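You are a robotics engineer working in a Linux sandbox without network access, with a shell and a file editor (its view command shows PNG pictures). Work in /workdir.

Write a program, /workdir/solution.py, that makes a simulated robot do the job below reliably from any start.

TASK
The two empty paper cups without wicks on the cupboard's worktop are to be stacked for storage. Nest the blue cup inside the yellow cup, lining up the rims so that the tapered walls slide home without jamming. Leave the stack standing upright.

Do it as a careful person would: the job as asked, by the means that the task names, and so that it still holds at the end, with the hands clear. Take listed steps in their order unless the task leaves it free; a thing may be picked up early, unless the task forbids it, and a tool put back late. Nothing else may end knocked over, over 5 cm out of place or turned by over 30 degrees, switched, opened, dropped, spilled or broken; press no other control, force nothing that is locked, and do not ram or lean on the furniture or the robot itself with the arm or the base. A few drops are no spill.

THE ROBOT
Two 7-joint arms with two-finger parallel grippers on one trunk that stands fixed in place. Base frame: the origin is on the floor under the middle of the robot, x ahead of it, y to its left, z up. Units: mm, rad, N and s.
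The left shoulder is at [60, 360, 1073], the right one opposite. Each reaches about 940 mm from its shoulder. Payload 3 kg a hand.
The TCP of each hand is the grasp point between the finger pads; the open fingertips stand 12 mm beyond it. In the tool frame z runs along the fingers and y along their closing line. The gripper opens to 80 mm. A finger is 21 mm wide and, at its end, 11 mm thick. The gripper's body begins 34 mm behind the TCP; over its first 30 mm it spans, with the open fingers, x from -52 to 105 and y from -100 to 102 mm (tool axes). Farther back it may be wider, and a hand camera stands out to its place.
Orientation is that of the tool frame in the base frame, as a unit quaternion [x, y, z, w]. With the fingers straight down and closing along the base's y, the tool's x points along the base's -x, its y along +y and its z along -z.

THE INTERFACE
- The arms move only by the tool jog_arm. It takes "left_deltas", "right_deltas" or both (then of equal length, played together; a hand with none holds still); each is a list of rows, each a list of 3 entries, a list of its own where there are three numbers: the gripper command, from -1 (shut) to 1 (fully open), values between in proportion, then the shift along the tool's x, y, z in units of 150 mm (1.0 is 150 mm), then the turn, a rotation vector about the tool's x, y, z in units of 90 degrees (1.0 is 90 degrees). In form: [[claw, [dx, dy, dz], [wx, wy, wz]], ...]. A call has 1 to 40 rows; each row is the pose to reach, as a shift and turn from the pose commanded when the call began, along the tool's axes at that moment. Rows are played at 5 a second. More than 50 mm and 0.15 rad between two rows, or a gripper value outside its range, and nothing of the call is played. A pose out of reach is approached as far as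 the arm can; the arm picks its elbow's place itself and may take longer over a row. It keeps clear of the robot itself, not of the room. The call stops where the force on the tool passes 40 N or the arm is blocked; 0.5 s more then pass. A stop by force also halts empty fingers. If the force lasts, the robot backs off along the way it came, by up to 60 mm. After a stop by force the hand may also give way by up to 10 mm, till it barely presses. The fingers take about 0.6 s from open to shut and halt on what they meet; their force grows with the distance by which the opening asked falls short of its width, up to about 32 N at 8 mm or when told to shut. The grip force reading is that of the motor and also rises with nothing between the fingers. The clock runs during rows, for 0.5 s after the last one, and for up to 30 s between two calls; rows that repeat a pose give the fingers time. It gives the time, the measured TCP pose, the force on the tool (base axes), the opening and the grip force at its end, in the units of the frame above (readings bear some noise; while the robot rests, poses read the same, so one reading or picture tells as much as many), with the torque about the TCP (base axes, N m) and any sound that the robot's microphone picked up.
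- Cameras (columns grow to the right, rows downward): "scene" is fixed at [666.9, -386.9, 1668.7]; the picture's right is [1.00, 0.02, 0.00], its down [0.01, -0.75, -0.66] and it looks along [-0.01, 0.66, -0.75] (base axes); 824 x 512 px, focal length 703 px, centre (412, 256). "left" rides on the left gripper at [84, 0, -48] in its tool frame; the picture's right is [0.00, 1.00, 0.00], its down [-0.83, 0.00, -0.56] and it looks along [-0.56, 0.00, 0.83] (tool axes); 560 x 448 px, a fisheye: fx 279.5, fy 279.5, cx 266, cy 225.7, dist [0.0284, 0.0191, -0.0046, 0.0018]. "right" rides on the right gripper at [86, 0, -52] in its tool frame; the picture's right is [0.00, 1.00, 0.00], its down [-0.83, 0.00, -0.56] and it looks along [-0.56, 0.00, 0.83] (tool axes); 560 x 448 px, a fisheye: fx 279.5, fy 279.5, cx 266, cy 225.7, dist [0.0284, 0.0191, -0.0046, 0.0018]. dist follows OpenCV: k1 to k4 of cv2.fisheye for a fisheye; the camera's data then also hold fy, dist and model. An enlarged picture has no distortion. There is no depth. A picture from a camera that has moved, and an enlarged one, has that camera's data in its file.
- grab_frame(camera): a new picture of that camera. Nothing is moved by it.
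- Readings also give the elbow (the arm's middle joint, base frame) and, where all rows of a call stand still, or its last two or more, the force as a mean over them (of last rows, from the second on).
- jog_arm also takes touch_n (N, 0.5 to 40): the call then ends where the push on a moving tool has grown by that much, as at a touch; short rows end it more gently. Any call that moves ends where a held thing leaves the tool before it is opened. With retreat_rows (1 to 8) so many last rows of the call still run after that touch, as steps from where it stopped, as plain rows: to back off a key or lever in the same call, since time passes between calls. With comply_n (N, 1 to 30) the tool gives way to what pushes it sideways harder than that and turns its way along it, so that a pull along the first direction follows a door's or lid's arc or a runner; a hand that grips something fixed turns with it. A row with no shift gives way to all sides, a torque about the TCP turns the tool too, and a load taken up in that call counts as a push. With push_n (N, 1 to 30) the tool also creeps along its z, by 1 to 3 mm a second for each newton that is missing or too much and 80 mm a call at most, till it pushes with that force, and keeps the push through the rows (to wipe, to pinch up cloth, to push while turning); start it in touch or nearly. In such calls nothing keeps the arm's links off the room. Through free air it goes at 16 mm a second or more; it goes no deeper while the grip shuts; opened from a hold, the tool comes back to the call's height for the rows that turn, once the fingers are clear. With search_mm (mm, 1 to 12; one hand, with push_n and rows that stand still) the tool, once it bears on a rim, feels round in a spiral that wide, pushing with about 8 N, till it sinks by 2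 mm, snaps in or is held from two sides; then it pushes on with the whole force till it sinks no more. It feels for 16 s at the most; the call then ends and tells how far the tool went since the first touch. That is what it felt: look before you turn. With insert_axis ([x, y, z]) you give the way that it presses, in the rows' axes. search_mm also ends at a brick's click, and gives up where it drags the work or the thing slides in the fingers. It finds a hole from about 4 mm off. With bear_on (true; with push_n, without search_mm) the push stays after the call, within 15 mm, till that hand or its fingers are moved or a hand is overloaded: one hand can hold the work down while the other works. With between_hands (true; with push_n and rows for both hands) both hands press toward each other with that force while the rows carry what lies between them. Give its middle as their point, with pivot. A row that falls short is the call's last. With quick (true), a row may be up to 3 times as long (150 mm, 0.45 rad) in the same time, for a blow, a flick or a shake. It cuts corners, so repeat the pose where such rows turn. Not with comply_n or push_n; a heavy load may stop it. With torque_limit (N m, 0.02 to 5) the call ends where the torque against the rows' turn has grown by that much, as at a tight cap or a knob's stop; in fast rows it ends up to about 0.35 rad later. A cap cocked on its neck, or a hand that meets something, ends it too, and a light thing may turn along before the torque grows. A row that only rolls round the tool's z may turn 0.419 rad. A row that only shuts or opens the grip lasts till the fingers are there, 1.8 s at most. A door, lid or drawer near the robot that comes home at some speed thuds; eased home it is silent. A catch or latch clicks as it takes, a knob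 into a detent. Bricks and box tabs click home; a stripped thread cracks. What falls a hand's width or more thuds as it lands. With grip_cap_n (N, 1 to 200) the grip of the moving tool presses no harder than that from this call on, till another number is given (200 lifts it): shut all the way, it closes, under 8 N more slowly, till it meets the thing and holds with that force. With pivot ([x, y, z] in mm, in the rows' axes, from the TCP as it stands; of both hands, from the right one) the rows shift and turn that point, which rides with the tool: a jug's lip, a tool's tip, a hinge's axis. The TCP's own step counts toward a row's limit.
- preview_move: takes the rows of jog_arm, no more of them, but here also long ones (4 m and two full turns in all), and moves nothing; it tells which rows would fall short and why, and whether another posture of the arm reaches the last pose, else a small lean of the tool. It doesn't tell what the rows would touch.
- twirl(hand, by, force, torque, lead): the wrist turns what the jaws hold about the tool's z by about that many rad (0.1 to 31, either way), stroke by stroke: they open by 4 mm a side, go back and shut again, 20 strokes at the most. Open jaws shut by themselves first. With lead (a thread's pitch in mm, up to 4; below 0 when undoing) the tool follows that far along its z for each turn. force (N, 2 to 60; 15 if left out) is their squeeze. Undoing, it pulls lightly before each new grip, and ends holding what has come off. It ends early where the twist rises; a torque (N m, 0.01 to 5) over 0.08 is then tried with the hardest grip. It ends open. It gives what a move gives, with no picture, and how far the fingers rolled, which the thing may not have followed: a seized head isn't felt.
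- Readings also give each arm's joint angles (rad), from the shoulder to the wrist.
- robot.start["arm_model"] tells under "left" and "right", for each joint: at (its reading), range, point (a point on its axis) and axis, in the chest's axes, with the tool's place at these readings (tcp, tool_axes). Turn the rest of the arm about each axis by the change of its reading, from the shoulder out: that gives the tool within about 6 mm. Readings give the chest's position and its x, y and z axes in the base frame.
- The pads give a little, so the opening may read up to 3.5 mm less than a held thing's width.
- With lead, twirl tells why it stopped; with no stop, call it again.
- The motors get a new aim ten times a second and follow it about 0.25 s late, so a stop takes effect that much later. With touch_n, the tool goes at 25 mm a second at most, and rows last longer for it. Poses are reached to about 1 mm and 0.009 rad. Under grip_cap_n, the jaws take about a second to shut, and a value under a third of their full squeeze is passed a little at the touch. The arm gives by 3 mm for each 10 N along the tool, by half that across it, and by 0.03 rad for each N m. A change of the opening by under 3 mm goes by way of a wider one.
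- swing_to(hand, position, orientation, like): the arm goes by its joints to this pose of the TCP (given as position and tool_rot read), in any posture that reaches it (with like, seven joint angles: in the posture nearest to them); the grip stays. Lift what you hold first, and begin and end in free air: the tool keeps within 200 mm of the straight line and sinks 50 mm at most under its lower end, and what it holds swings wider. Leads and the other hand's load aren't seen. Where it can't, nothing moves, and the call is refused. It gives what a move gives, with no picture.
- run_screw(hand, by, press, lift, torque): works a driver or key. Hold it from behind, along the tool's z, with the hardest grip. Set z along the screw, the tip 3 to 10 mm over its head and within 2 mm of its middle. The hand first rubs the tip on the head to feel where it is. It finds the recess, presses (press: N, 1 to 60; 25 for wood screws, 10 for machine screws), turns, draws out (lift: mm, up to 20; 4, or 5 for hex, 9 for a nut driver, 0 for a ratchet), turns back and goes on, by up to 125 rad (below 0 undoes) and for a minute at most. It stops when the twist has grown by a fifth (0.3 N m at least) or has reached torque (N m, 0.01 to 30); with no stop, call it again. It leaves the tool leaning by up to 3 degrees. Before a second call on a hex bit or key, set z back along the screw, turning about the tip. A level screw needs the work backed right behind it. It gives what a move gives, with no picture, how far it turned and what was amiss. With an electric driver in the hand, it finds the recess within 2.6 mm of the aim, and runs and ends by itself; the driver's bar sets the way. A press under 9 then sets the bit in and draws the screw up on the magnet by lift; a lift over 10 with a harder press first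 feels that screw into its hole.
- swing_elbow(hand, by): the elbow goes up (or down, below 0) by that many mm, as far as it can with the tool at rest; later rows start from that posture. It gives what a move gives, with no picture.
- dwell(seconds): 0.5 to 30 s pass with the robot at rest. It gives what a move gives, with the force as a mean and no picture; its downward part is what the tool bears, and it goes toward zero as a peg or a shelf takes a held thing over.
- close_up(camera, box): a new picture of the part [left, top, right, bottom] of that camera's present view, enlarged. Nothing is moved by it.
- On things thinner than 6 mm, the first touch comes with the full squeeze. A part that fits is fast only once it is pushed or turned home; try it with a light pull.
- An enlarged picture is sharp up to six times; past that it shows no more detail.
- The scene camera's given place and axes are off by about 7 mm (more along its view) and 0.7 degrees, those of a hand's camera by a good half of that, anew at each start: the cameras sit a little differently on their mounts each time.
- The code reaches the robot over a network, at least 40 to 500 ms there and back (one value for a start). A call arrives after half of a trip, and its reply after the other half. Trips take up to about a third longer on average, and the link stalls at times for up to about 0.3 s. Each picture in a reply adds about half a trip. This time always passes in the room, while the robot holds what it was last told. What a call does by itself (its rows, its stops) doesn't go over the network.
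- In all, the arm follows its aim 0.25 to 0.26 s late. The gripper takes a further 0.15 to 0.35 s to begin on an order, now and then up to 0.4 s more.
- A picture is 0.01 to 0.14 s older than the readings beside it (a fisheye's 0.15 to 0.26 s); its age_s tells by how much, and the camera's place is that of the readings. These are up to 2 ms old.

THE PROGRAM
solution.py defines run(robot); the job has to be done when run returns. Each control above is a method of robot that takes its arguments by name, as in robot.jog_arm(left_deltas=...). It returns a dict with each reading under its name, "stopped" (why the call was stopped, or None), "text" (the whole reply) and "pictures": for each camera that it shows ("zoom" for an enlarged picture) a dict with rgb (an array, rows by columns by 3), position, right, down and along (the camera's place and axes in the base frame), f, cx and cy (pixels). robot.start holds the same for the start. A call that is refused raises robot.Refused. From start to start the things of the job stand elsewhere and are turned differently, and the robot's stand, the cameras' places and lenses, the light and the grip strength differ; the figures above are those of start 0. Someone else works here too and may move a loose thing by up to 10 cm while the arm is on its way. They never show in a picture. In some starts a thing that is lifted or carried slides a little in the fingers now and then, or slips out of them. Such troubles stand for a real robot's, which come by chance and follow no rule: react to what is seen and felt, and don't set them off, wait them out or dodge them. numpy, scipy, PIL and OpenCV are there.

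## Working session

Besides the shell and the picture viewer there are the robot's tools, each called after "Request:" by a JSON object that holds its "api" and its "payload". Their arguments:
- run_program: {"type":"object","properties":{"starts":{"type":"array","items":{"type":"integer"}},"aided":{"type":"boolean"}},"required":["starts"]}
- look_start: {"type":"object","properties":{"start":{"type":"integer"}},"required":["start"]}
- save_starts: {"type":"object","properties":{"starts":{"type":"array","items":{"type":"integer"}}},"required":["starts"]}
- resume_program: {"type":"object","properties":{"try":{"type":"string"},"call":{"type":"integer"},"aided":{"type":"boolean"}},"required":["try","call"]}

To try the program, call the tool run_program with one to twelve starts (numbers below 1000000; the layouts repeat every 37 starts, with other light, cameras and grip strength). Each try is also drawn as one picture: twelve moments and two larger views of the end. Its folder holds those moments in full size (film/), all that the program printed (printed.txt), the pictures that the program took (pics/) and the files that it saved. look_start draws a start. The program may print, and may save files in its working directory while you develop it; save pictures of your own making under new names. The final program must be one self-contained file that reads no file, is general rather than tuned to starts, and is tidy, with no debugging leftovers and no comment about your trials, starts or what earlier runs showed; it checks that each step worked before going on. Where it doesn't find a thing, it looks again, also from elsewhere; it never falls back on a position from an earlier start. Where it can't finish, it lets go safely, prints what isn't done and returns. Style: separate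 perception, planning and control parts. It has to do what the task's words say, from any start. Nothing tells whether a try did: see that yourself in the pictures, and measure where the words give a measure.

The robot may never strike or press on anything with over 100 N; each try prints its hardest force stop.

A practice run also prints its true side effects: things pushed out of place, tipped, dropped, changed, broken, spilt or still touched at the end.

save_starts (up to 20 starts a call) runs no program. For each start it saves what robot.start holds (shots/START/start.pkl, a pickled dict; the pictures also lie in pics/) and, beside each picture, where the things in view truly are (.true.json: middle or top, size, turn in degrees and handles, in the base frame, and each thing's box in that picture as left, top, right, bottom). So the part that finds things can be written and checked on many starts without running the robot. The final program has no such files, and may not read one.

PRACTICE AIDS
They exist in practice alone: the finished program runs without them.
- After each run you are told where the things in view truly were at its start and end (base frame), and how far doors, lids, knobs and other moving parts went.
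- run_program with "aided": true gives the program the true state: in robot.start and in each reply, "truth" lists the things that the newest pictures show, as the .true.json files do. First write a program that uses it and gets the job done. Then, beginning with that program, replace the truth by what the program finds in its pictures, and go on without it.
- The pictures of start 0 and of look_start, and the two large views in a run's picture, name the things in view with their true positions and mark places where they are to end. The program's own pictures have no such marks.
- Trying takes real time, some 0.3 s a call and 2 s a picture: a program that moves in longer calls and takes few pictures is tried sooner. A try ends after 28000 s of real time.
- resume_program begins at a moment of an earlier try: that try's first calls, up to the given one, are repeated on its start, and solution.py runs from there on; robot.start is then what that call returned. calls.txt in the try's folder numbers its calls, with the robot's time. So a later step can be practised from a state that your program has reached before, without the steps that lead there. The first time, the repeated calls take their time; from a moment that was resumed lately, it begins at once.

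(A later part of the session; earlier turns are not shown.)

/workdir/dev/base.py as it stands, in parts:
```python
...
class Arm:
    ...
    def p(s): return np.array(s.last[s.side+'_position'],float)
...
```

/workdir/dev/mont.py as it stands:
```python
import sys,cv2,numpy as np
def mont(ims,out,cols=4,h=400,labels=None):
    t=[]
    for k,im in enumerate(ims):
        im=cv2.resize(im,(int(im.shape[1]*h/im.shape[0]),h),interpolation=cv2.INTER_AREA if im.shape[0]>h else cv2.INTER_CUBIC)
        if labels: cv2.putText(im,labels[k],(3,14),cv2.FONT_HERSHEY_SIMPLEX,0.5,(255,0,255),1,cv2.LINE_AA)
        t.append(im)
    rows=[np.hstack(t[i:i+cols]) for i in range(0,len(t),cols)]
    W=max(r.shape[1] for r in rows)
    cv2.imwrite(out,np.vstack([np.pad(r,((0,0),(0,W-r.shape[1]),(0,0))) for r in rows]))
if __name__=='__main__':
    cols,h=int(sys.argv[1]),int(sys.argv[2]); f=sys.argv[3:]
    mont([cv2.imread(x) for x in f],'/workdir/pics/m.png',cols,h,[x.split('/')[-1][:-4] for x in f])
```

Request:
{"api": "run_program", "payload": {"starts": [1,2,3,4,6,10], "aided": true}}

```text
start 1: the program ran to its end; ended at 25 s after 20 calls; force stops 0; side effects: none; picture: runs/005_start1/film.png
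truly, at the start (base frame, mm): paper cup middle [747.0, 161.0, 950.0], turned 99.0 degrees; spare cup top [631.0, -202.0, 915.0], turned -50.0 degrees; paper cup middle [631.0, -202.0, 950.0], turned -50.0 degrees; index card middle [661.0, 180.0, 911.0], turned -91.0 degrees; index card middle [661.0, 350.0, 911.0], turned -92.0 degrees
truly, at the end (base frame, mm): paper cup middle [631.0, -201.0, 983.0], turned 70.0 degrees; spare cup top [631.0, -201.0, 915.0], turned -49.0 degrees; paper cup middle [631.0, -201.0, 950.0], turned -49.0 degrees; box lid middle [951.0, -160.0, 982.0], turned -89.0 degrees; gift box middle [951.0, -160.0, 946.0], turned -89.0 degrees; index card middle [661.0, 180.0, 911.0], turned -91.0 degrees; box lid middle [951.0, 40.0, 982.0], turned -86.0 degrees; gift box middle [951.0, 40.0, 946.0], turned -86.0 degrees
truly, parts that move: dial turns from 0 (shut) to 355 (open) degrees: 0 at the start, 0 to 0 on the way, 0 at the end
PLAN (np.float64(11.442372323716711), 'left', np.float64(0.3490658503988659), np.float64(-0.28194857693753156), np.float64(590.6265469080654), np.float64(672.8847446474334), np.float64(244.1913057686643))
t 1.8 goal [ 400. -420. 1280.] at [ 397.2 -421.1 1278.3] ang 0.004 F [0.1, 0.6, 0.6] w 80.3 gf 0.1 stop None []
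t 3.9 goal [ 722.4  168.1 1061.5] at [ 719.9  166.3 1062.5] ang 0.004 F [-0.3, -0.9, -0.1] w 80.1 gf 0.0 stop None []
LOOK hover blue [747.0, 161.0, 950.0] 0 rel [  27.1   -5.3 -112.5] yellow [ 631. -202.  991.]
t 5.2 goal [ 737.1  163.9 1019.2] at [ 739.3  164.  1019.3] ang 0.005 F [-0.2, -0.1, 0.1] w 80.1 gf 0.0 stop None []
LOOK near blue [747.0, 161.0, 950.0] 0 rel [  7.7  -3.  -69.3] yellow [ 631. -202.  991.]
t 7.5 goal [747. 161. 985.] at [747.7 160.9 984. ] ang 0.007 F [0.8, -0.2, 0.5] w 80.1 gf 0.0 stop None []
t 9.4 goal [747.7 160.9 984. ] at [747.7 161.  984.4] ang 0.003 F [-0.6, 0.4, 1.0] w 63.7 gf 2.4 stop None []
LOOK grip blue [747.0, 161.0, 950.0] 0 rel [ -0.7   0.  -34.4] yellow [ 631. -202.  991.]
t 11.3 goal [ 747.  161. 1091.] at [ 747.1  163.5 1091. ] ang 0.001 F [-1.2, 0.1, 0.2] w 63.7 gf 2.3 stop None []
LOOK lift blue [746.0, 163.0, 1057.0] 0 rel [ -1.1  -0.5 -34. ] yellow [ 631. -202.  991.]
t 15.6 goal [ 631. -202. 1091.] at [ 629.2 -204.7 1089.9] ang 0.005 F [-0.2, 0.5, 0.3] w 63.7 gf 2.2 stop None []
LOOK over blue [629.0, -204.0, 1056.0] 1 rel [ -0.2   0.7 -33.9] yellow [ 631. -202.  991.]
t 18.4 goal [ 631.2 -202.7 1041. ] at [ 631.2 -201.5 1042.3] ang 0.005 F [0.2, 0.7, 0.0] w 63.7 gf 2.7 stop None []
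LOOK in blue [631.0, -201.0, 1008.0] 0 rel [ -0.2   0.5 -34.3] yellow [ 631. -202.  991.]
t 21.1 goal [ 631.2 -202.7 1006. ] at [ 631.8 -200.9 1017.7] ang 0.005 F [-0.8, -0.7, 0.3] w 64.1 gf 3.0 stop stopped in row 9 (left hand): the force on the tool changed by as much as was asked; the commanded pose now lies on the row's line, as far along as the tool got []
LOOK seat blue [631.0, -201.0, 984.0] 0 rel [ -0.8  -0.1 -33.7] yellow [ 631. -201.  991.]
t 23.2 goal [ 631.8 -200.9 1017.7] at [ 631.8 -200.9 1017.8] ang 0.0 F [0.3, 0.6, 0.9] w 79.5 gf 0.1 stop None []
LOOK open blue [631.0, -201.0, 983.0] 0 rel [ -0.8  -0.1 -34.8] yellow [ 631. -201.  991.]
t 24.8 goal [ 614.7 -184.1 1083.6] at [ 614.  -183.6 1081.1] ang 0.01 F [0.0, 0.5, 0.4] w 79.5 gf 0.1 stop None []
LOOK end blue [631.0, -201.0, 983.0] 0 rel [ 17.  -17.4 -98.1] yellow [ 631. -201.  991.]

start 2: the program ran to its end; ended at 24 s after 24 calls; force stops 0; side effects: none; picture: runs/005_start2/film.png
truly, at the start (base frame, mm): paper cup middle [871.0, 85.0, 950.0], turned -76.0 degrees; spare cup top [709.0, -126.0, 915.0], turned 99.0 degrees; index card middle [742.0, 180.0, 911.0], turned -91.0 degrees; paper cup middle [709.0, -126.0, 950.0], turned 99.0 degrees; index card middle [742.0, 350.0, 911.0], turned -93.0 degrees
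truly, at the end (base frame, mm): paper cup middle [709.0, -127.0, 983.0], turned -93.0 degrees; spare cup top [709.0, -127.0, 915.0], turned 99.0 degrees; paper cup middle [709.0, -127.0, 950.0], turned 99.0 degrees; index card middle [742.0, 180.0, 911.0], turned -91.0 degrees; box lid middle [1032.0, -160.0, 982.0], turned -89.0 degrees; gift box middle [1032.0, -160.0, 946.0], turned -89.0 degrees; box lid middle [1032.0, 40.0, 982.0], turned -86.0 degrees; gift box middle [1032.0, 40.0, 946.0], turned -86.0 degrees; ink pad middle [850.0, 280.0, 917.0], turned -90.0 degrees
truly, parts that move: dial turns from 0 (shut) to 355 (open) degrees: 0 at the start, 0 to 0 on the way, 0 at the end
at [ 825.5  101.2 1046.7] ang 0.002 F [-0.2, -0.3, 0.3] w 80.0 gf 0.0 stop None []
LOOK hover blue [917.0, 48.0, 950.0] 0 rel [ 91.5 -53.2 -96.7] yellow [ 709. -126.  991.]
t 6.3 goal [ 871.7   64.5 1048.5] at [ 871.    62.3 1048.6] ang 0.003 F [-0.3, -0.2, 0.9] w 80.0 gf 0.1 stop None []
LOOK hover blue [928.0, 39.0, 950.0] 0 rel [ 57.  -23.3 -98.6] yellow [ 709. -126.  991.]
t 7.3 goal [ 882.8   55.7 1048.5] at [ 882.5   55.9 1049. ] ang 0.005 F [-1.5, 0.7, 1.0] w 80.0 gf 0.1 stop None []
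LOOK hover blue [928.0, 39.0, 950.0] 0 rel [ 45.5 -16.9 -99. ] yellow [ 709. -126.  991.]
t 8.4 goal [ 909.9   45.7 1014. ] at [ 912.1   46.9 1016. ] ang 0.004 F [-0.9, 0.0, 0.2] w 80.0 gf 0.1 stop None []
LOOK near blue [928.0, 39.0, 950.0] 0 rel [ 15.9  -7.9 -66. ] yellow [ 709. -126.  991.]
t 10.6 goal [928.  39. 985.] at [922.2  41.3 989.2] ang 0.004 F [-0.4, -0.7, -0.1] w 80.0 gf 0.1 stop None []
t 12.2 goal [922.2  41.3 989.2] at [922.4  41.8 989.7] ang 0.002 F [-0.6, 0.9, 0.8] w 63.6 gf 1.6 stop None []
LOOK grip blue [928.0, 40.0, 950.0] 0 rel [  5.6  -1.8 -39.7] yellow [ 709. -126.  991.]
t 13.3 goal [ 928.   39. 1091.] at [ 921.6   41.1 1009.5] ang 0.006 F [0.4, -0.1, -0.2] w 63.6 gf 1.9 stop None []
LOOK lift blue [927.0, 39.0, 970.0] 0 rel [  5.4  -2.1 -39.5] yellow [ 709. -126.  991.]
t 16.4 goal [ 709. -126. 1091.] at [ 710.3 -126.8 1089.2] ang 0.008 F [0.1, 0.1, -0.4] w 63.6 gf 1.4 stop None []
LOOK over blue [715.0, -130.0, 1050.0] 0 rel [  4.7  -3.2 -39.2] yellow [ 709. -126.  991.]
t 19.2 goal [ 704.3 -122.8 1041. ] at [ 703.7 -123.4 1041.1] ang 0.006 F [-0.5, 0.0, 0.0] w 63.6 gf 1.7 stop None []
LOOK in blue [708.0, -128.0, 1002.0] 0 rel [  4.3  -4.6 -39.1] yellow [ 709. -126.  991.]
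t 21.3 goal [ 704.3 -122.8 1006. ] at [ 704.3 -123.5 1021.4] ang 0.006 F [-0.3, 0.2, -0.1] w 65.0 gf 6.9 stop stopped in row 7 (left hand): the force on the tool changed by as much as was asked; the commanded pose now lies on the row's line, as far along as the tool got []
LOOK seat blue [709.0, -127.0, 983.0] 0 rel [  4.7  -3.5 -38.4] yellow [ 709. -127.  991.]
t 23.2 goal [ 704.3 -123.5 1021.4] at [ 704.2 -124.1 1021.7] ang 0.009 F [-0.4, -0.1, -0.3] w 80.0 gf 0.0 stop None []
LOOK open blue [709.0, -127.0, 983.0] 0 rel [  4.8  -2.9 -38.7] yellow [ 709. -127.  991.]
t 24.3 goal [ 668.2  -97.1 1075.3] at [ 668.4  -95.6 1075.1] ang 0.008 F [0.0, 0.4, -1.2] w 80.0 gf 0.0 stop None []
LOOK end blue [709.0, -127.0, 983.0] 0 rel [ 40.6 -31.4 -92.1] yellow [ 709. -127.  991.]

start 3: the program ran to its end; ended at 20 s after 15 calls; force stops 0; side effects: none; picture: runs/005_start3/film.png
truly, at the start (base frame, mm): paper cup middle [740.0, -5.0, 950.0], turned 5.0 degrees; spare cup top [668.0, -149.0, 915.0], turned 50.0 degrees; index card middle [591.0, 180.0, 911.0], turned -91.0 degrees; paper cup middle [668.0, -149.0, 950.0], turned 50.0 degrees; index card middle [591.0, 350.0, 911.0], turned -92.0 degrees
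truly, at the end (base frame, mm): paper cup middle [697.0, 83.0, 950.0], turned 10.0 degrees; spare cup top [668.0, -149.0, 915.0], turned 50.0 degrees; paper cup middle [668.0, -149.0, 950.0], turned 50.0 degrees; box lid middle [881.0, -160.0, 982.0], turned -89.0 degrees; gift box middle [881.0, -160.0, 946.0], turned -89.0 degrees; box lid middle [881.0, 40.0, 982.0], turned -86.0 degrees; gift box middle [881.0, 40.0, 946.0], turned -86.0 degrees; index card middle [591.0, 180.0, 911.0], turned -91.0 degrees; index card middle [591.0, 350.0, 911.0], turned -92.0 degrees
truly, parts that move: dial turns from 0 (shut) to 355 (open) degrees: 0 at the start, 0 to 0 on the way, 0 at the end
PLAN (np.float64(7.499999999999999), 'right', np.float64(0.2617993877991494), np.float64(0.4811385364714556), np.float64(658.1173369409717), np.float64(541.3977739720153), np.float64(39.40332963683072))
t 2.4 goal [ 400.  420. 1280.] at [ 400.1  418.7 1278.1] ang 0.004 F [-0.6, -0.7, 0.4] w 80.1 gf 0.0 stop None []
t 6.2 goal [ 722.8  -14.  1063.4] at [ 724.   -15.5 1065. ] ang 0.003 F [0.7, -0.2, 0.4] w 79.9 gf 0.0 stop None []
LOOK hover blue [740.0, -5.0, 950.0] 0 rel [  16.    10.5 -115. ] yellow [ 668. -149.  991.]
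t 8.2 goal [ 733.1   -8.6 1020. ] at [ 733.5   -6.7 1018.1] ang 0.003 F [-0.3, -0.4, 0.1] w 79.9 gf 0.1 stop None []
LOOK near blue [697.0, 82.0, 950.0] 0 rel [-36.5  88.7 -68.1] yellow [ 668. -149.  991.]
t 10.3 goal [740.  -5. 985.] at [738.9  -5.4 985.8] ang 0.003 F [-0.8, -0.1, -0.5] w 79.9 gf 0.1 stop None []
t 12.2 goal [738.9  -5.4 985.8] at [738.8  -5.4 985.7] ang 0.008 F [-0.6, 0.3, -0.2] w 62.7 gf 0.1 stop None []
LOOK grip blue [697.0, 83.0, 950.0] 0 rel [-41.8  88.4 -35.7] yellow [ 668. -149.  991.]
t 13.9 goal [ 740.   -5. 1091.] at [ 739.2   -3.7 1091.6] ang 0.004 F [-0.6, -0.1, 0.0] w 62.7 gf 0.0 stop None []
LOOK lift blue [697.0, 83.0, 950.0] 0 rel [ -42.2   86.7 -141.6] yellow [ 668. -149.  991.]
t 16.2 goal [ 668. -149. 1091.] at [ 667.4 -150.  1090.6] ang 0.007 F [-0.8, 0.6, 0.7] w 62.7 gf 0.0 stop None []
LOOK over blue [697.0, 83.0, 950.0] 0 rel [  29.6  233.  -140.6] yellow [ 668. -149.  991.]
LOOK lost blue [697.0, 83.0, 950.0] 0 rel [  29.6  233.  -140.6] yellow [ 668. -149.  991.]
LOOK lost blue [697.0, 83.0, 950.0] 0 rel [  29.6  233.  -140.6] yellow [ 668. -149.  991.]
LOST

start 4: the program ran to its end; ended at 29 s after 20 calls; force stops 0; side effects: none; picture: runs/005_start4/film.png
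truly, at the start (base frame, mm): paper cup middle [871.0, 167.0, 950.0], turned 51.0 degrees; spare cup top [589.0, -171.0, 915.0], turned 36.0 degrees; index card middle [697.0, 180.0, 911.0], turned -91.0 degrees; index card middle [697.0, 350.0, 911.0], turned -93.0 degrees; paper cup middle [589.0, -171.0, 950.0], turned 36.0 degrees; ink pad middle [850.0, 280.0, 917.0], turned -90.0 degrees; rubber stamp middle [850.0, 400.0, 942.0], turned -90.0 degrees
truly, at the end (base frame, mm): paper cup middle [589.0, -171.0, 978.0], turned 14.0 degrees; spare cup top [589.0, -171.0, 915.0], turned 37.0 degrees; paper cup middle [589.0, -171.0, 950.0], turned 37.0 degrees; index card middle [697.0, 180.0, 911.0], turned -91.0 degrees; box lid middle [987.0, -160.0, 982.0], turned -89.0 degrees; gift box middle [987.0, -160.0, 946.0], turned -89.0 degrees
truly, parts that move: dial turns from 0 (shut) to 355 (open) degrees: 0 at the start, 0 to 0 on the way, 0 at the end
PLAN (np.float64(15.82966153519436), 'left', np.float64(0.5235987755982988), np.float64(-0.23363204506140164), np.float64(671.6593230703887), np.float64(590.076749459178), np.float64(292.72654970510433))
t 1.9 goal [ 400. -420. 1280.] at [ 400.  -421.1 1280.6] ang 0.004 F [-0.3, 0.6, -1.2] w 79.8 gf 0.2 stop None []
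t 4.3 goal [ 834.5  175.7 1056. ] at [ 834.5  175.1 1056.7] ang 0.007 F [-0.2, 0.3, -0.8] w 80.0 gf 0.1 stop None []
LOOK hover blue [871.0, 167.0, 950.0] 0 rel [  36.5   -8.1 -106.7] yellow [ 589. -171.  991.]
t 6.0 goal [ 856.4  170.5 1017. ] at [ 857.1  171.7 1017.8] ang 0.01 F [0.3, -0.7, 0.0] w 80.0 gf 0.1 stop None []
LOOK near blue [871.0, 167.0, 950.0] 0 rel [ 13.9  -4.7 -67.8] yellow [ 589. -171.  991.]
t 8.7 goal [871. 167. 985.] at [870.  166.9 983.5] ang 0.003 F [0.1, 0.3, -0.2] w 80.0 gf 0.0 stop None []
t 10.8 goal [870.  166.9 983.5] at [870.1 167.2 983.8] ang 0.003 F [0.0, 0.6, 2.0] w 63.3 gf 2.3 stop None []
LOOK grip blue [871.0, 167.0, 950.0] 0 rel [  0.9  -0.2 -33.8] yellow [ 589. -171.  991.]
t 13.0 goal [ 871.  167. 1091.] at [ 870.6  166.5 1090.3] ang 0.006 F [-0.2, 0.3, 0.1] w 63.3 gf 2.4 stop None []
LOOK lift blue [872.0, 167.0, 1057.0] 0 rel [  1.4   0.5 -33.3] yellow [ 589. -171.  991.]
t 18.1 goal [ 589. -171. 1091.] at [ 588.1 -171.9 1091.2] ang 0.004 F [-1.1, -0.6, -0.6] w 63.3 gf 2.5 stop None []
LOOK over blue [589.0, -173.0, 1058.0] 0 rel [  0.9  -1.1 -33.2] yellow [ 589. -171.  991.]
t 21.4 goal [ 588.1 -169.9 1041. ] at [ 588.7 -168.3 1041. ] ang 0.005 F [0.4, 0.3, 1.2] w 63.3 gf 2.5 stop None []
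LOOK in blue [589.0, -169.0, 1008.0] 0 rel [  0.3  -0.7 -33. ] yellow [ 589. -171.  991.]
t 24.4 goal [ 588.1 -169.9 1006. ] at [ 589.1 -170.3 1015.1] ang 0.008 F [0.2, -0.4, 0.3] w 63.3 gf 2.1 stop stopped in row 9 (left hand): the force on the tool changed by as much as was asked; the commanded pose now lies on the row's line, as far along as the tool got []
LOOK seat blue [590.0, -171.0, 983.0] 0 rel [  0.9  -0.7 -32.1] yellow [ 589. -171.  991.]
t 26.9 goal [ 589.1 -170.3 1015.1] at [ 589.4 -169.5 1015.3] ang 0.007 F [0.0, -0.3, -1.2] w 79.4 gf 0.0 stop None []
LOOK open blue [589.0, -171.0, 978.0] 0 rel [ -0.4  -1.5 -37.3] yellow [ 589. -171.  991.]
t 28.8 goal [ 564.7 -144.7 1075.9] at [ 563.  -143.9 1073.8] ang 0.004 F [0.6, 0.1, -0.4] w 79.4 gf 0.1 stop None []
LOOK end blue [589.0, -171.0, 978.0] 0 rel [ 26.  -27.1 -95.8] yellow [ 589. -171.  991.]

start 6: the program ran to its end; ended at 20 s after 20 calls; force stops 0; side effects: none; picture: runs/005_start6/film.png
truly, at the start (base frame, mm): paper cup middle [752.0, 121.0, 950.0], turned 2.0 degrees; spare cup top [766.0, 31.0, 915.0], turned -9.0 degrees; index card middle [619.0, 350.0, 911.0], turned -93.0 degrees; index card middle [619.0, 180.0, 911.0], turned -91.0 degrees; seedless watermelon candle middle [690.0, 580.0, 947.0], turned 180.0 degrees; rubber stamp middle [850.0, 400.0, 942.0], turned -90.0 degrees; ink pad middle [850.0, 280.0, 917.0], turned -90.0 degrees
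truly, at the end (base frame, mm): paper cup middle [765.0, 31.0, 979.0], turned 34.0 degrees; spare cup top [765.0, 31.0, 915.0], turned -11.0 degrees; paper cup middle [765.0, 31.0, 950.0], turned -11.0 degrees; box lid middle [909.0, 40.0, 982.0], turned -86.0 degrees; gift box middle [909.0, 40.0, 946.0], turned -86.0 degrees; index card middle [619.0, 180.0, 911.0], turned -91.0 degrees; box lid middle [909.0, -160.0, 982.0], turned -89.0 degrees; gift box middle [909.0, -160.0, 946.0], turned -89.0 degrees; ink pad middle [850.0, 280.0, 917.0], turned -90.0 degrees; index card middle [619.0, 350.0, 911.0], turned -93.0 degrees; rubber stamp middle [850.0, 400.0, 942.0], turned -90.0 degrees; dial middle [1030.0, 300.0, 958.0], turned to 0.0 degrees (shut 0.0, open 355.0); kitchen timer middle [1030.0, 300.0, 927.0], turned -90.0 degrees
truly, parts that move: dial turns from 0 (shut) to 355 (open) degrees: 0 at the start, 0 to 0 on the way, 0 at the end
PLAN (np.float64(10.5), 'left', np.float64(0.2617993877991494), np.float64(-0.8561480462901887), np.float64(632.3655235955838), np.float64(669.401469340365), np.float64(27.468716485047594))
t 1.9 goal [ 400. -420. 1280.] at [ 399.3 -420.3 1279.8] ang 0.004 F [0.5, 0.9, -0.6] w 80.0 gf 0.1 stop None []
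t 4.2 goal [ 739.3  135.7 1063.4] at [ 738.7  135.2 1065.4] ang 0.006 F [-1.1, 0.7, 1.2] w 79.8 gf 0.0 stop None []
LOOK hover blue [752.0, 121.0, 950.0] 0 rel [  13.3  -14.2 -115.4] yellow [766.  31. 991.]
t 5.2 goal [ 746.9  126.9 1020. ] at [ 746.8  127.7 1019.2] ang 0.006 F [-0.2, -0.5, 0.8] w 79.8 gf 0.1 stop None []
LOOK near blue [752.0, 121.0, 950.0] 0 rel [  5.2  -6.7 -69.2] yellow [766.  31. 991.]
t 7.3 goal [752. 121. 985.] at [752.2 120.3 983.9] ang 0.004 F [-0.2, 0.6, 0.0] w 79.8 gf 0.0 stop None []
t 9.0 goal [752.2 120.3 983.9] at [752.2 120.2 984.1] ang 0.008 F [-1.1, 0.2, 0.6] w 63.8 gf 2.1 stop None []
LOOK grip blue [752.0, 120.0, 951.0] 0 rel [ -0.2  -0.2 -33.1] yellow [766.  31. 991.]
t 10.7 goal [ 752.  121. 1091.] at [ 751.1  121.2 1090.2] ang 0.007 F [0.6, 0.5, -1.1] w 63.8 gf 1.8 stop None []
LOOK lift blue [751.0, 121.0, 1057.0] 0 rel [ -0.1  -0.2 -33.2] yellow [766.  31. 991.]
t 12.3 goal [ 766.   31. 1091.] at [ 766.3   30.4 1091.9] ang 0.006 F [0.3, 0.2, -0.1] w 63.6 gf 1.8 stop None []
LOOK over blue [768.0, 31.0, 1056.0] 3 rel [  1.7   0.6 -35.9] yellow [766.  31. 991.]
t 15.0 goal [ 764.3   30.4 1041. ] at [ 764.2   31.8 1041.1] ang 0.003 F [-0.6, -0.1, -0.2] w 63.7 gf 1.7 stop None []
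LOOK in blue [766.0, 33.0, 1005.0] 3 rel [  1.8   1.2 -36.1] yellow [766.  31. 991.]
t 17.3 goal [ 764.3   30.4 1006. ] at [ 764.1   30.  1017.3] ang 0.006 F [-1.2, 0.4, 0.0] w 64.3 gf 2.3 stop stopped in row 8 (left hand): the force on the tool changed by as much as was asked; the commanded pose now lies on the row's line, as far along as the tool got []
LOOK seat blue [765.0, 31.0, 982.0] 2 rel [  0.9   1.  -35.3] yellow [765.  31. 991.]
t 19.2 goal [ 764.1   30.  1017.3] at [ 764.1   30.  1017.4] ang 0.0 F [-0.2, 0.0, -0.4] w 80.2 gf 0.1 stop None []
LOOK open blue [765.0, 31.0, 979.0] 0 rel [  0.9   1.  -38.4] yellow [765.  31. 991.]
t 20.2 goal [ 747.7   37.7 1085. ] at [ 747.3   37.7 1084.6] ang 0.003 F [0.5, -0.5, -0.7] w 80.2 gf 0.1 stop None []
LOOK end blue [765.0, 31.0, 979.0] 0 rel [  17.7   -6.7 -105.6] yellow [765.  31. 991.]

start 10: the program ran to its end; ended at 21 s after 15 calls; force stops 0; side effects: none; picture: runs/005_start10/film.png
truly, at the start (base frame, mm): paper cup middle [555.0, -400.0, 950.0], turned 76.0 degrees; spare cup top [433.0, -359.0, 915.0], turned 63.0 degrees; paper cup middle [433.0, -359.0, 950.0], turned 63.0 degrees
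truly, at the end (base frame, mm): paper cup middle [580.0, -485.0, 950.0], turned 75.0 degrees; spare cup top [433.0, -359.0, 915.0], turned 63.0 degrees; paper cup middle [433.0, -359.0, 950.0], turned 63.0 degrees; index card middle [692.0, -296.0, 911.0], turned -136.0 degrees
PLAN (np.float64(0.0), 'right', np.float64(0.0), np.float64(-0.08063287594517382), np.float64(466.4654525228308), np.float64(363.11260522803525), np.float64(32.0))
t 3.0 goal [ 400.  420. 1280.] at [ 399.7  420.4 1280.8] ang 0.006 F [0.1, 0.2, -0.1] w 79.9 gf 0.0 stop None []
t 5.4 goal [ 555. -400. 1066.] at [ 553.7 -399.  1065.7] ang 0.006 F [-0.6, 0.7, 0.1] w 80.1 gf 0.0 stop None []
LOOK hover blue [555.0, -400.0, 950.0] 0 rel [   1.3   -1.  -115.7] yellow [ 433. -359.  991.]
t 7.0 goal [ 555. -400. 1021.] at [ 556.4 -400.4 1020.2] ang 0.009 F [0.0, -0.1, -1.2] w 80.1 gf 0.0 stop None []
LOOK near blue [579.0, -483.0, 950.0] 0 rel [ 22.6 -82.6 -70.2] yellow [ 433. -359.  991.]
t 9.8 goal [ 555. -400.  985.] at [ 555.2 -400.5  987. ] ang 0.004 F [-0.9, -0.2, 0.0] w 80.1 gf 0.0 stop stopped in row 5 (right hand): the force on the tool changed by as much as was asked; the commanded pose now lies on the row's line, as far along as the tool got []
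t 11.7 goal [ 555.2 -400.5  987. ] at [ 554.3 -400.1  987. ] ang 0.002 F [-0.6, 0.9, -0.3] w 62.9 gf 0.0 stop None []
LOOK grip blue [580.0, -485.0, 950.0] 0 rel [ 25.7 -84.9 -37. ] yellow [ 433. -359.  991.]
t 13.7 goal [ 555. -400. 1091.] at [ 555.4 -399.7 1091.7] ang 0.003 F [0.1, 0.8, 0.2] w 62.9 gf 0.0 stop None []
LOOK lift blue [580.0, -485.0, 950.0] 0 rel [  24.6  -85.3 -141.7] yellow [ 433. -359.  991.]
t 16.0 goal [ 433. -359. 1091.] at [ 432.8 -359.4 1089.6] ang 0.006 F [-0.6, -0.8, -0.5] w 62.9 gf 0.0 stop None []
LOOK over blue [580.0, -485.0, 950.0] 0 rel [ 147.2 -125.6 -139.6] yellow [ 433. -359.  991.]
LOOK lost blue [580.0, -485.0, 950.0] 0 rel [ 147.2 -125.6 -139.6] yellow [ 433. -359.  991.]
LOOK lost blue [580.0, -485.0, 950.0] 0 rel [ 147.2 -125.6 -139.6] yellow [ 433. -359.  991.]
LOST
```

```bash
cd /workdir; python3 - <<'EOF'
import sys,glob,pickle,cv2
sys.path.insert(0,'dev'); from mont import mont
ims=[];lab=[]
for s in (2,4,6):
    for tag in ('near','grip','over','in','end'):
        f=sorted(glob.glob(f'runs/005_start{s}/v*_{tag}.pkl'))[-1]; r=pickle.load(open(f,'rb'))
        ims.append(r['pictures'][r['side']]['rgb'][:,50:490,::-1].copy()); lab.append(f'{s} {tag}')
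mont(ims,'pics/m.png',5,340,lab)
print(r.keys())
EOF
```

```text
dict_keys(['stopped', 'text', 'taken', 'truth', 'pictures', 'arm', 'side'])
```

View /workdir/pics/m.png

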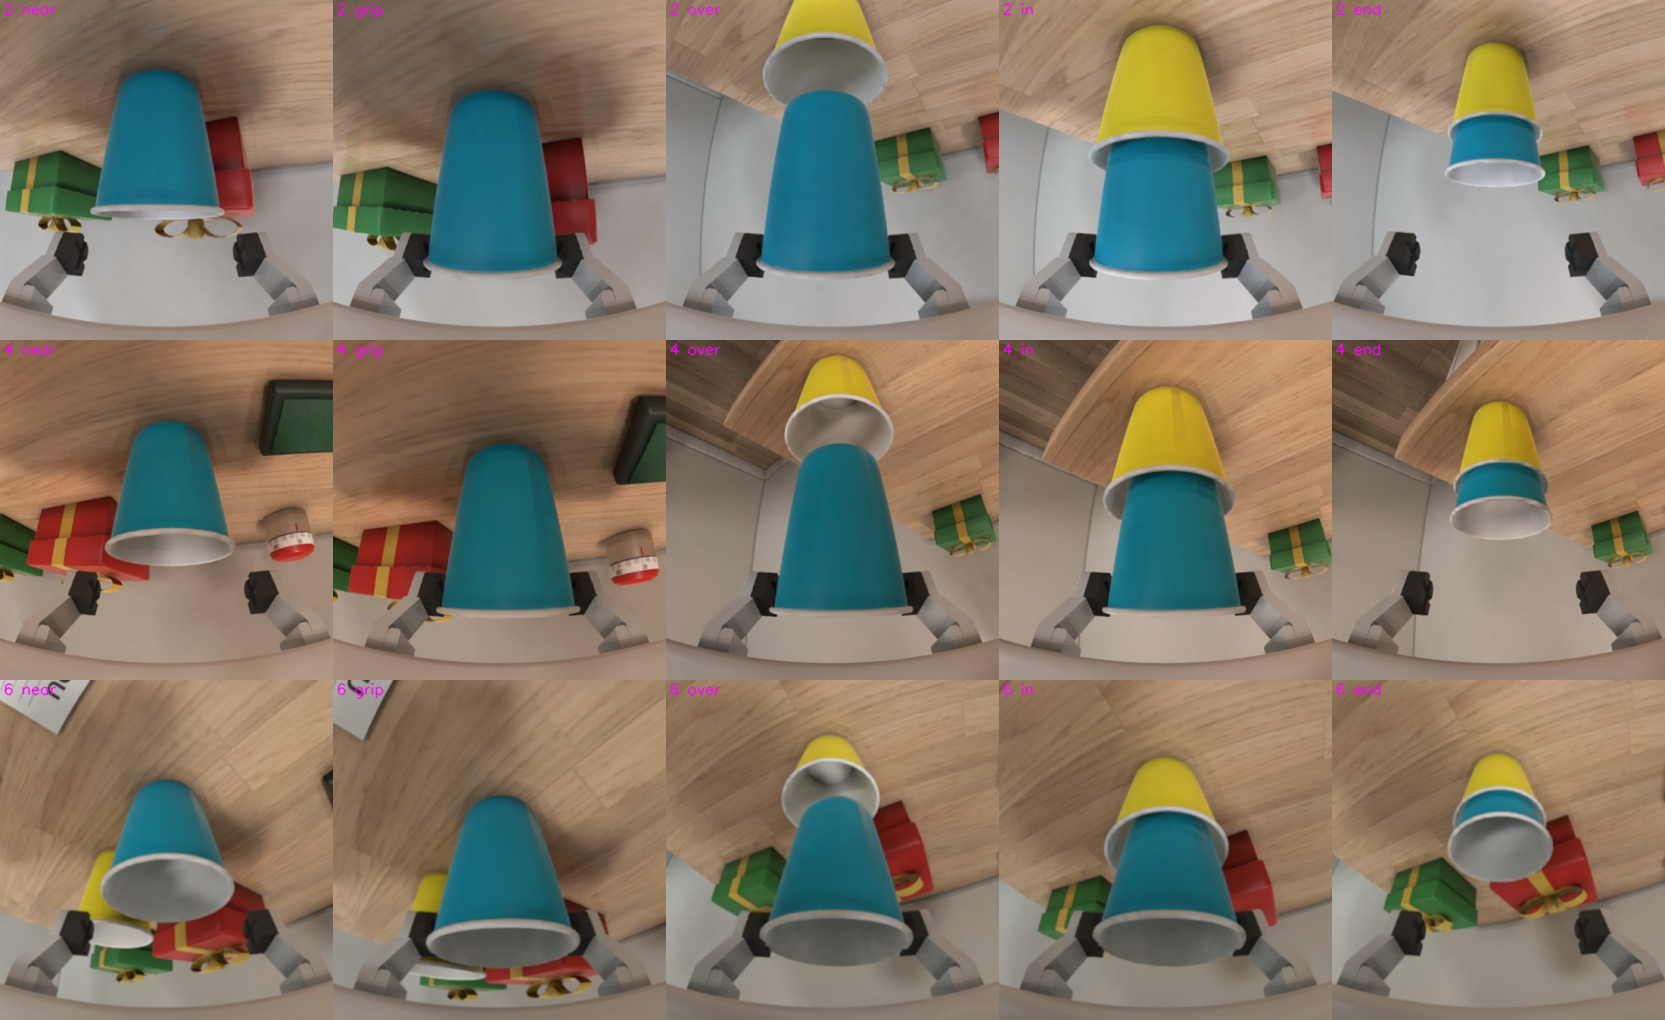

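```bash
cd /workdir; python3 - <<'EOF'
import sys,glob,pickle,cv2,numpy as np
sys.path.insert(0,'dev'); from mont import mont
ims=[];lab=[]
for s in (0,2,3,4,12,13):
  for c in ('left','right'):
    im=cv2.imread(f'shots/{s}/pics/000_{c}.png')
    ims.append(np.hstack([im[285:385,95:195],im[285:385,340:440]])); lab.append(f'{s} {c}')
mont(ims,'pics/m.png',3,260,lab)
EOF
```

```text
(no output)
```

View /workdir/pics/m.png

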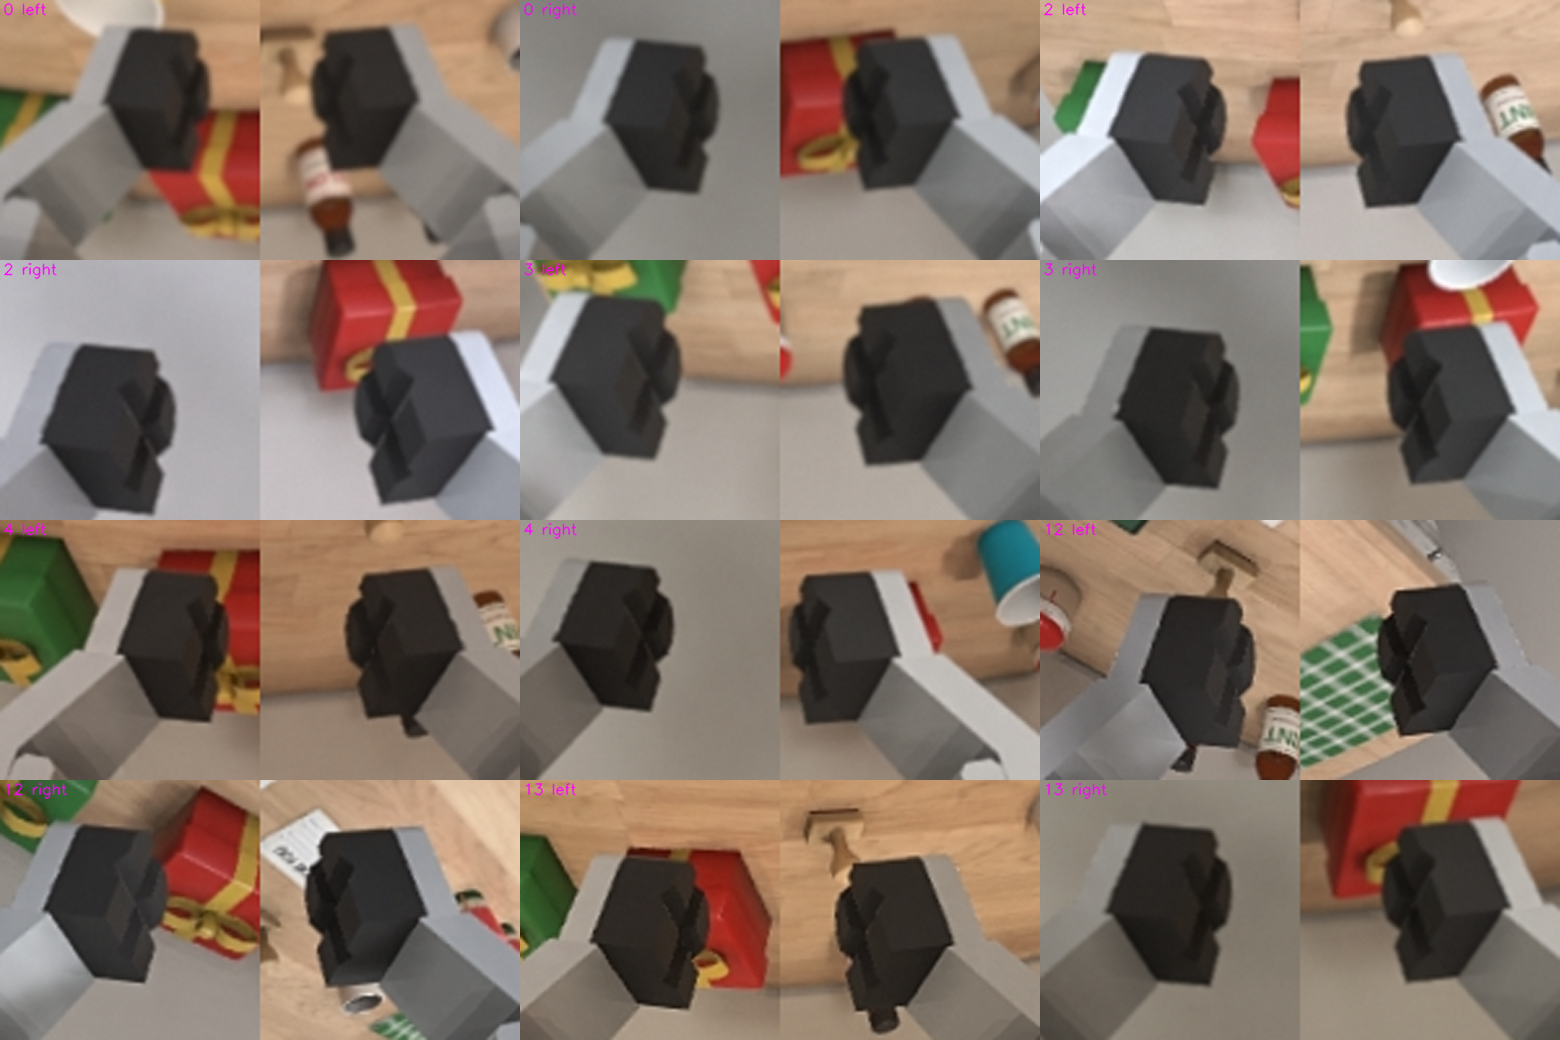

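```bash
cd /workdir; cat > dev/data.py <<'EOF'
import pickle,json,glob,numpy as np
def start(i):
    s=pickle.load(open(f'/workdir/shots/{i}/start.pkl','rb')); T=[]
    for c in('scene','left','right'): T+=json.load(open(f'/workdir/shots/{i}/pics/000_{c}.true.json'))['things']
    return s,true_cups(T)
def true_cups(T):
    y=[t['top'] for t in T if t['name']=='spare cup']
    out={}
    for t in T:
        if t['name']=='paper cup':
            isy=bool(y) and np.linalg.norm(np.array(t['centre'])-np.array(y[0])-[0,0,35])<8
            out['yellow' if isy else 'blue']=t
    return out
def starts(): return sorted(int(p.split('/')[-1]) for p in glob.glob('/workdir/shots/*'))
EOF
python3 - <<'EOF'
import sys; sys.path.insert(0,'dev')
from data import *; import cv2
def proj(c,P):
    v=(P-c['position'])@np.array([c['right'],c['down'],c['along']]).T
    if 'dist' in c:
        r=np.hypot(v[:,0],v[:,1]); t=np.arctan2(r,v[:,2]); k=c['dist']; td=t*(1+k[0]*t**2+k[1]*t**4+k[2]*t**6+k[3]*t**8)
        return v[:,:2]/r[:,None]*td[:,None]*c['f']+[c['cx'],c['cy']]
    return v[:,:2]/v[:,2:]*c['f']+[c['cx'],c['cy']]
for i in range(20):
    s,T=start(i); line=f'{i:2d}'
    for cam in('scene','right'):
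        c=s['pictures'][cam]; hsv=cv2.cvtColor(c['rgb'],cv2.COLOR_RGB2HSV_FULL).astype(float); hsv[...,0]*=360/256
        for n,(lo,hi) in (('blue',(150,230)),('yellow',(35,80))):
            u,v=proj(c,np.array([T[n]['centre']]))[0].astype(int)
            w=hsv[max(v-35,0):v+45,max(u-35,0):u+35].reshape(-1,3); m=(w[:,0]>lo)&(w[:,0]<hi)&(w[:,1]>150)
            if m.sum()>20:
                q=np.percentile(w[m],[15,50,85],axis=0).astype(int); line+=f' | H{q[0,0]}-{q[2,0]} S{q[1,1]} V{q[0,2]}-{q[2,2]}'
            else: line+=' | -'
        m=(w[:,0]<45)&(w[:,0]>10)&(w[:,1]>50)&(w[:,1]<150)
        if m.sum(): line+=' w'+str(np.median(w[m],0).astype(int))
    print(line)
EOF
```

```text
 0 | H182-187 S153 V76-91 | H45-47 S204 V124-169 w[ 32  91 138] | H191-194 S172 V105-140 | H46-50 S201 V132-180 w[ 29  95 179]
 1 | H188-192 S195 V97-139 | H50-54 S196 V140-163 w[ 29  78 157] | H188-192 S201 V93-141 | H49-52 S190 V161-201 w[ 28  98 160]
 2 | H194-195 S161 V125-149 | H49-52 S197 V152-197 w[ 28  76 175] | H192-194 S199 V132-188 | H50-52 S177 V201-252 w[ 23  71 208]
 3 | H182-184 S172 V94-111 | H49-50 S196 V150-187 w[ 30  84 184] | H188-191 S196 V113-167 | H50-53 S195 V169-215 w[ 30  83 183]
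 4 | H180-184 S174 V82-121 | H42-47 S196 V143-199 w[ 29  92 162] | H185-188 S196 V94-132 | H45-50 S195 V152-198 w[ 28 106 163]
 5 | H178-181 S166 V68-83 | H42-45 S206 V124-159 w[ 29  99 140] | H188-191 S197 V110-144 | H52-53 S194 V167-192 w[ 29  87 179]Traceback (most recent call last):
  File "<stdin>", line 14, in <module>
KeyError: 'yellow'
```

```bash
cd /workdir; python3 - <<'EOF'
import re
s=open('dev/data.py').read()
s=s.replace("    return out\n","    if y and 'yellow' not in out: out['yellow']={'centre':[y[0][0],y[0][1],y[0][2]+35],'tilt':0,'foot_top_z':[y[0][2]-5,y[0][2]+76]}\n    return out\n")
open('dev/data.py','w').write(s)
EOF
python3 - <<'EOF'
import sys; sys.path.insert(0,'dev')
from data import *; import cv2
from mont import mont
# hue/saturation plot of all strongly coloured pixels in the start pictures
H=np.zeros((256,360))
for i in range(20):
    s,T=start(i)
    for cam,c in s['pictures'].items():
        hsv=cv2.cvtColor(c['rgb'].astype(np.float32)/255,cv2.COLOR_RGB2HSV); m=hsv[...,2]>0.15
        np.add.at(H,((hsv[...,1][m]*255).astype(int),hsv[...,0][m].astype(int)%360),1)
im=cv2.applyColorMap((np.clip(np.log1p(H)/np.log(3000),0,1)*255).astype(np.uint8),cv2.COLORMAP_JET)[:,:240]
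im=cv2.resize(im,None,fx=4,fy=2,interpolation=cv2.INTER_NEAREST)
for h in range(0,240,20): cv2.putText(im,str(h),(h*4,505),0,0.4,(255,255,255)); cv2.line(im,(h*4,0),(h*4,512),(90,90,90))
for s in range(1,10): cv2.putText(im,str(s/10),(920,int(s*51)),0,0.4,(255,255,255))
cv2.imwrite('pics/m.png',im)
EOF
```

```text
(no output)
```

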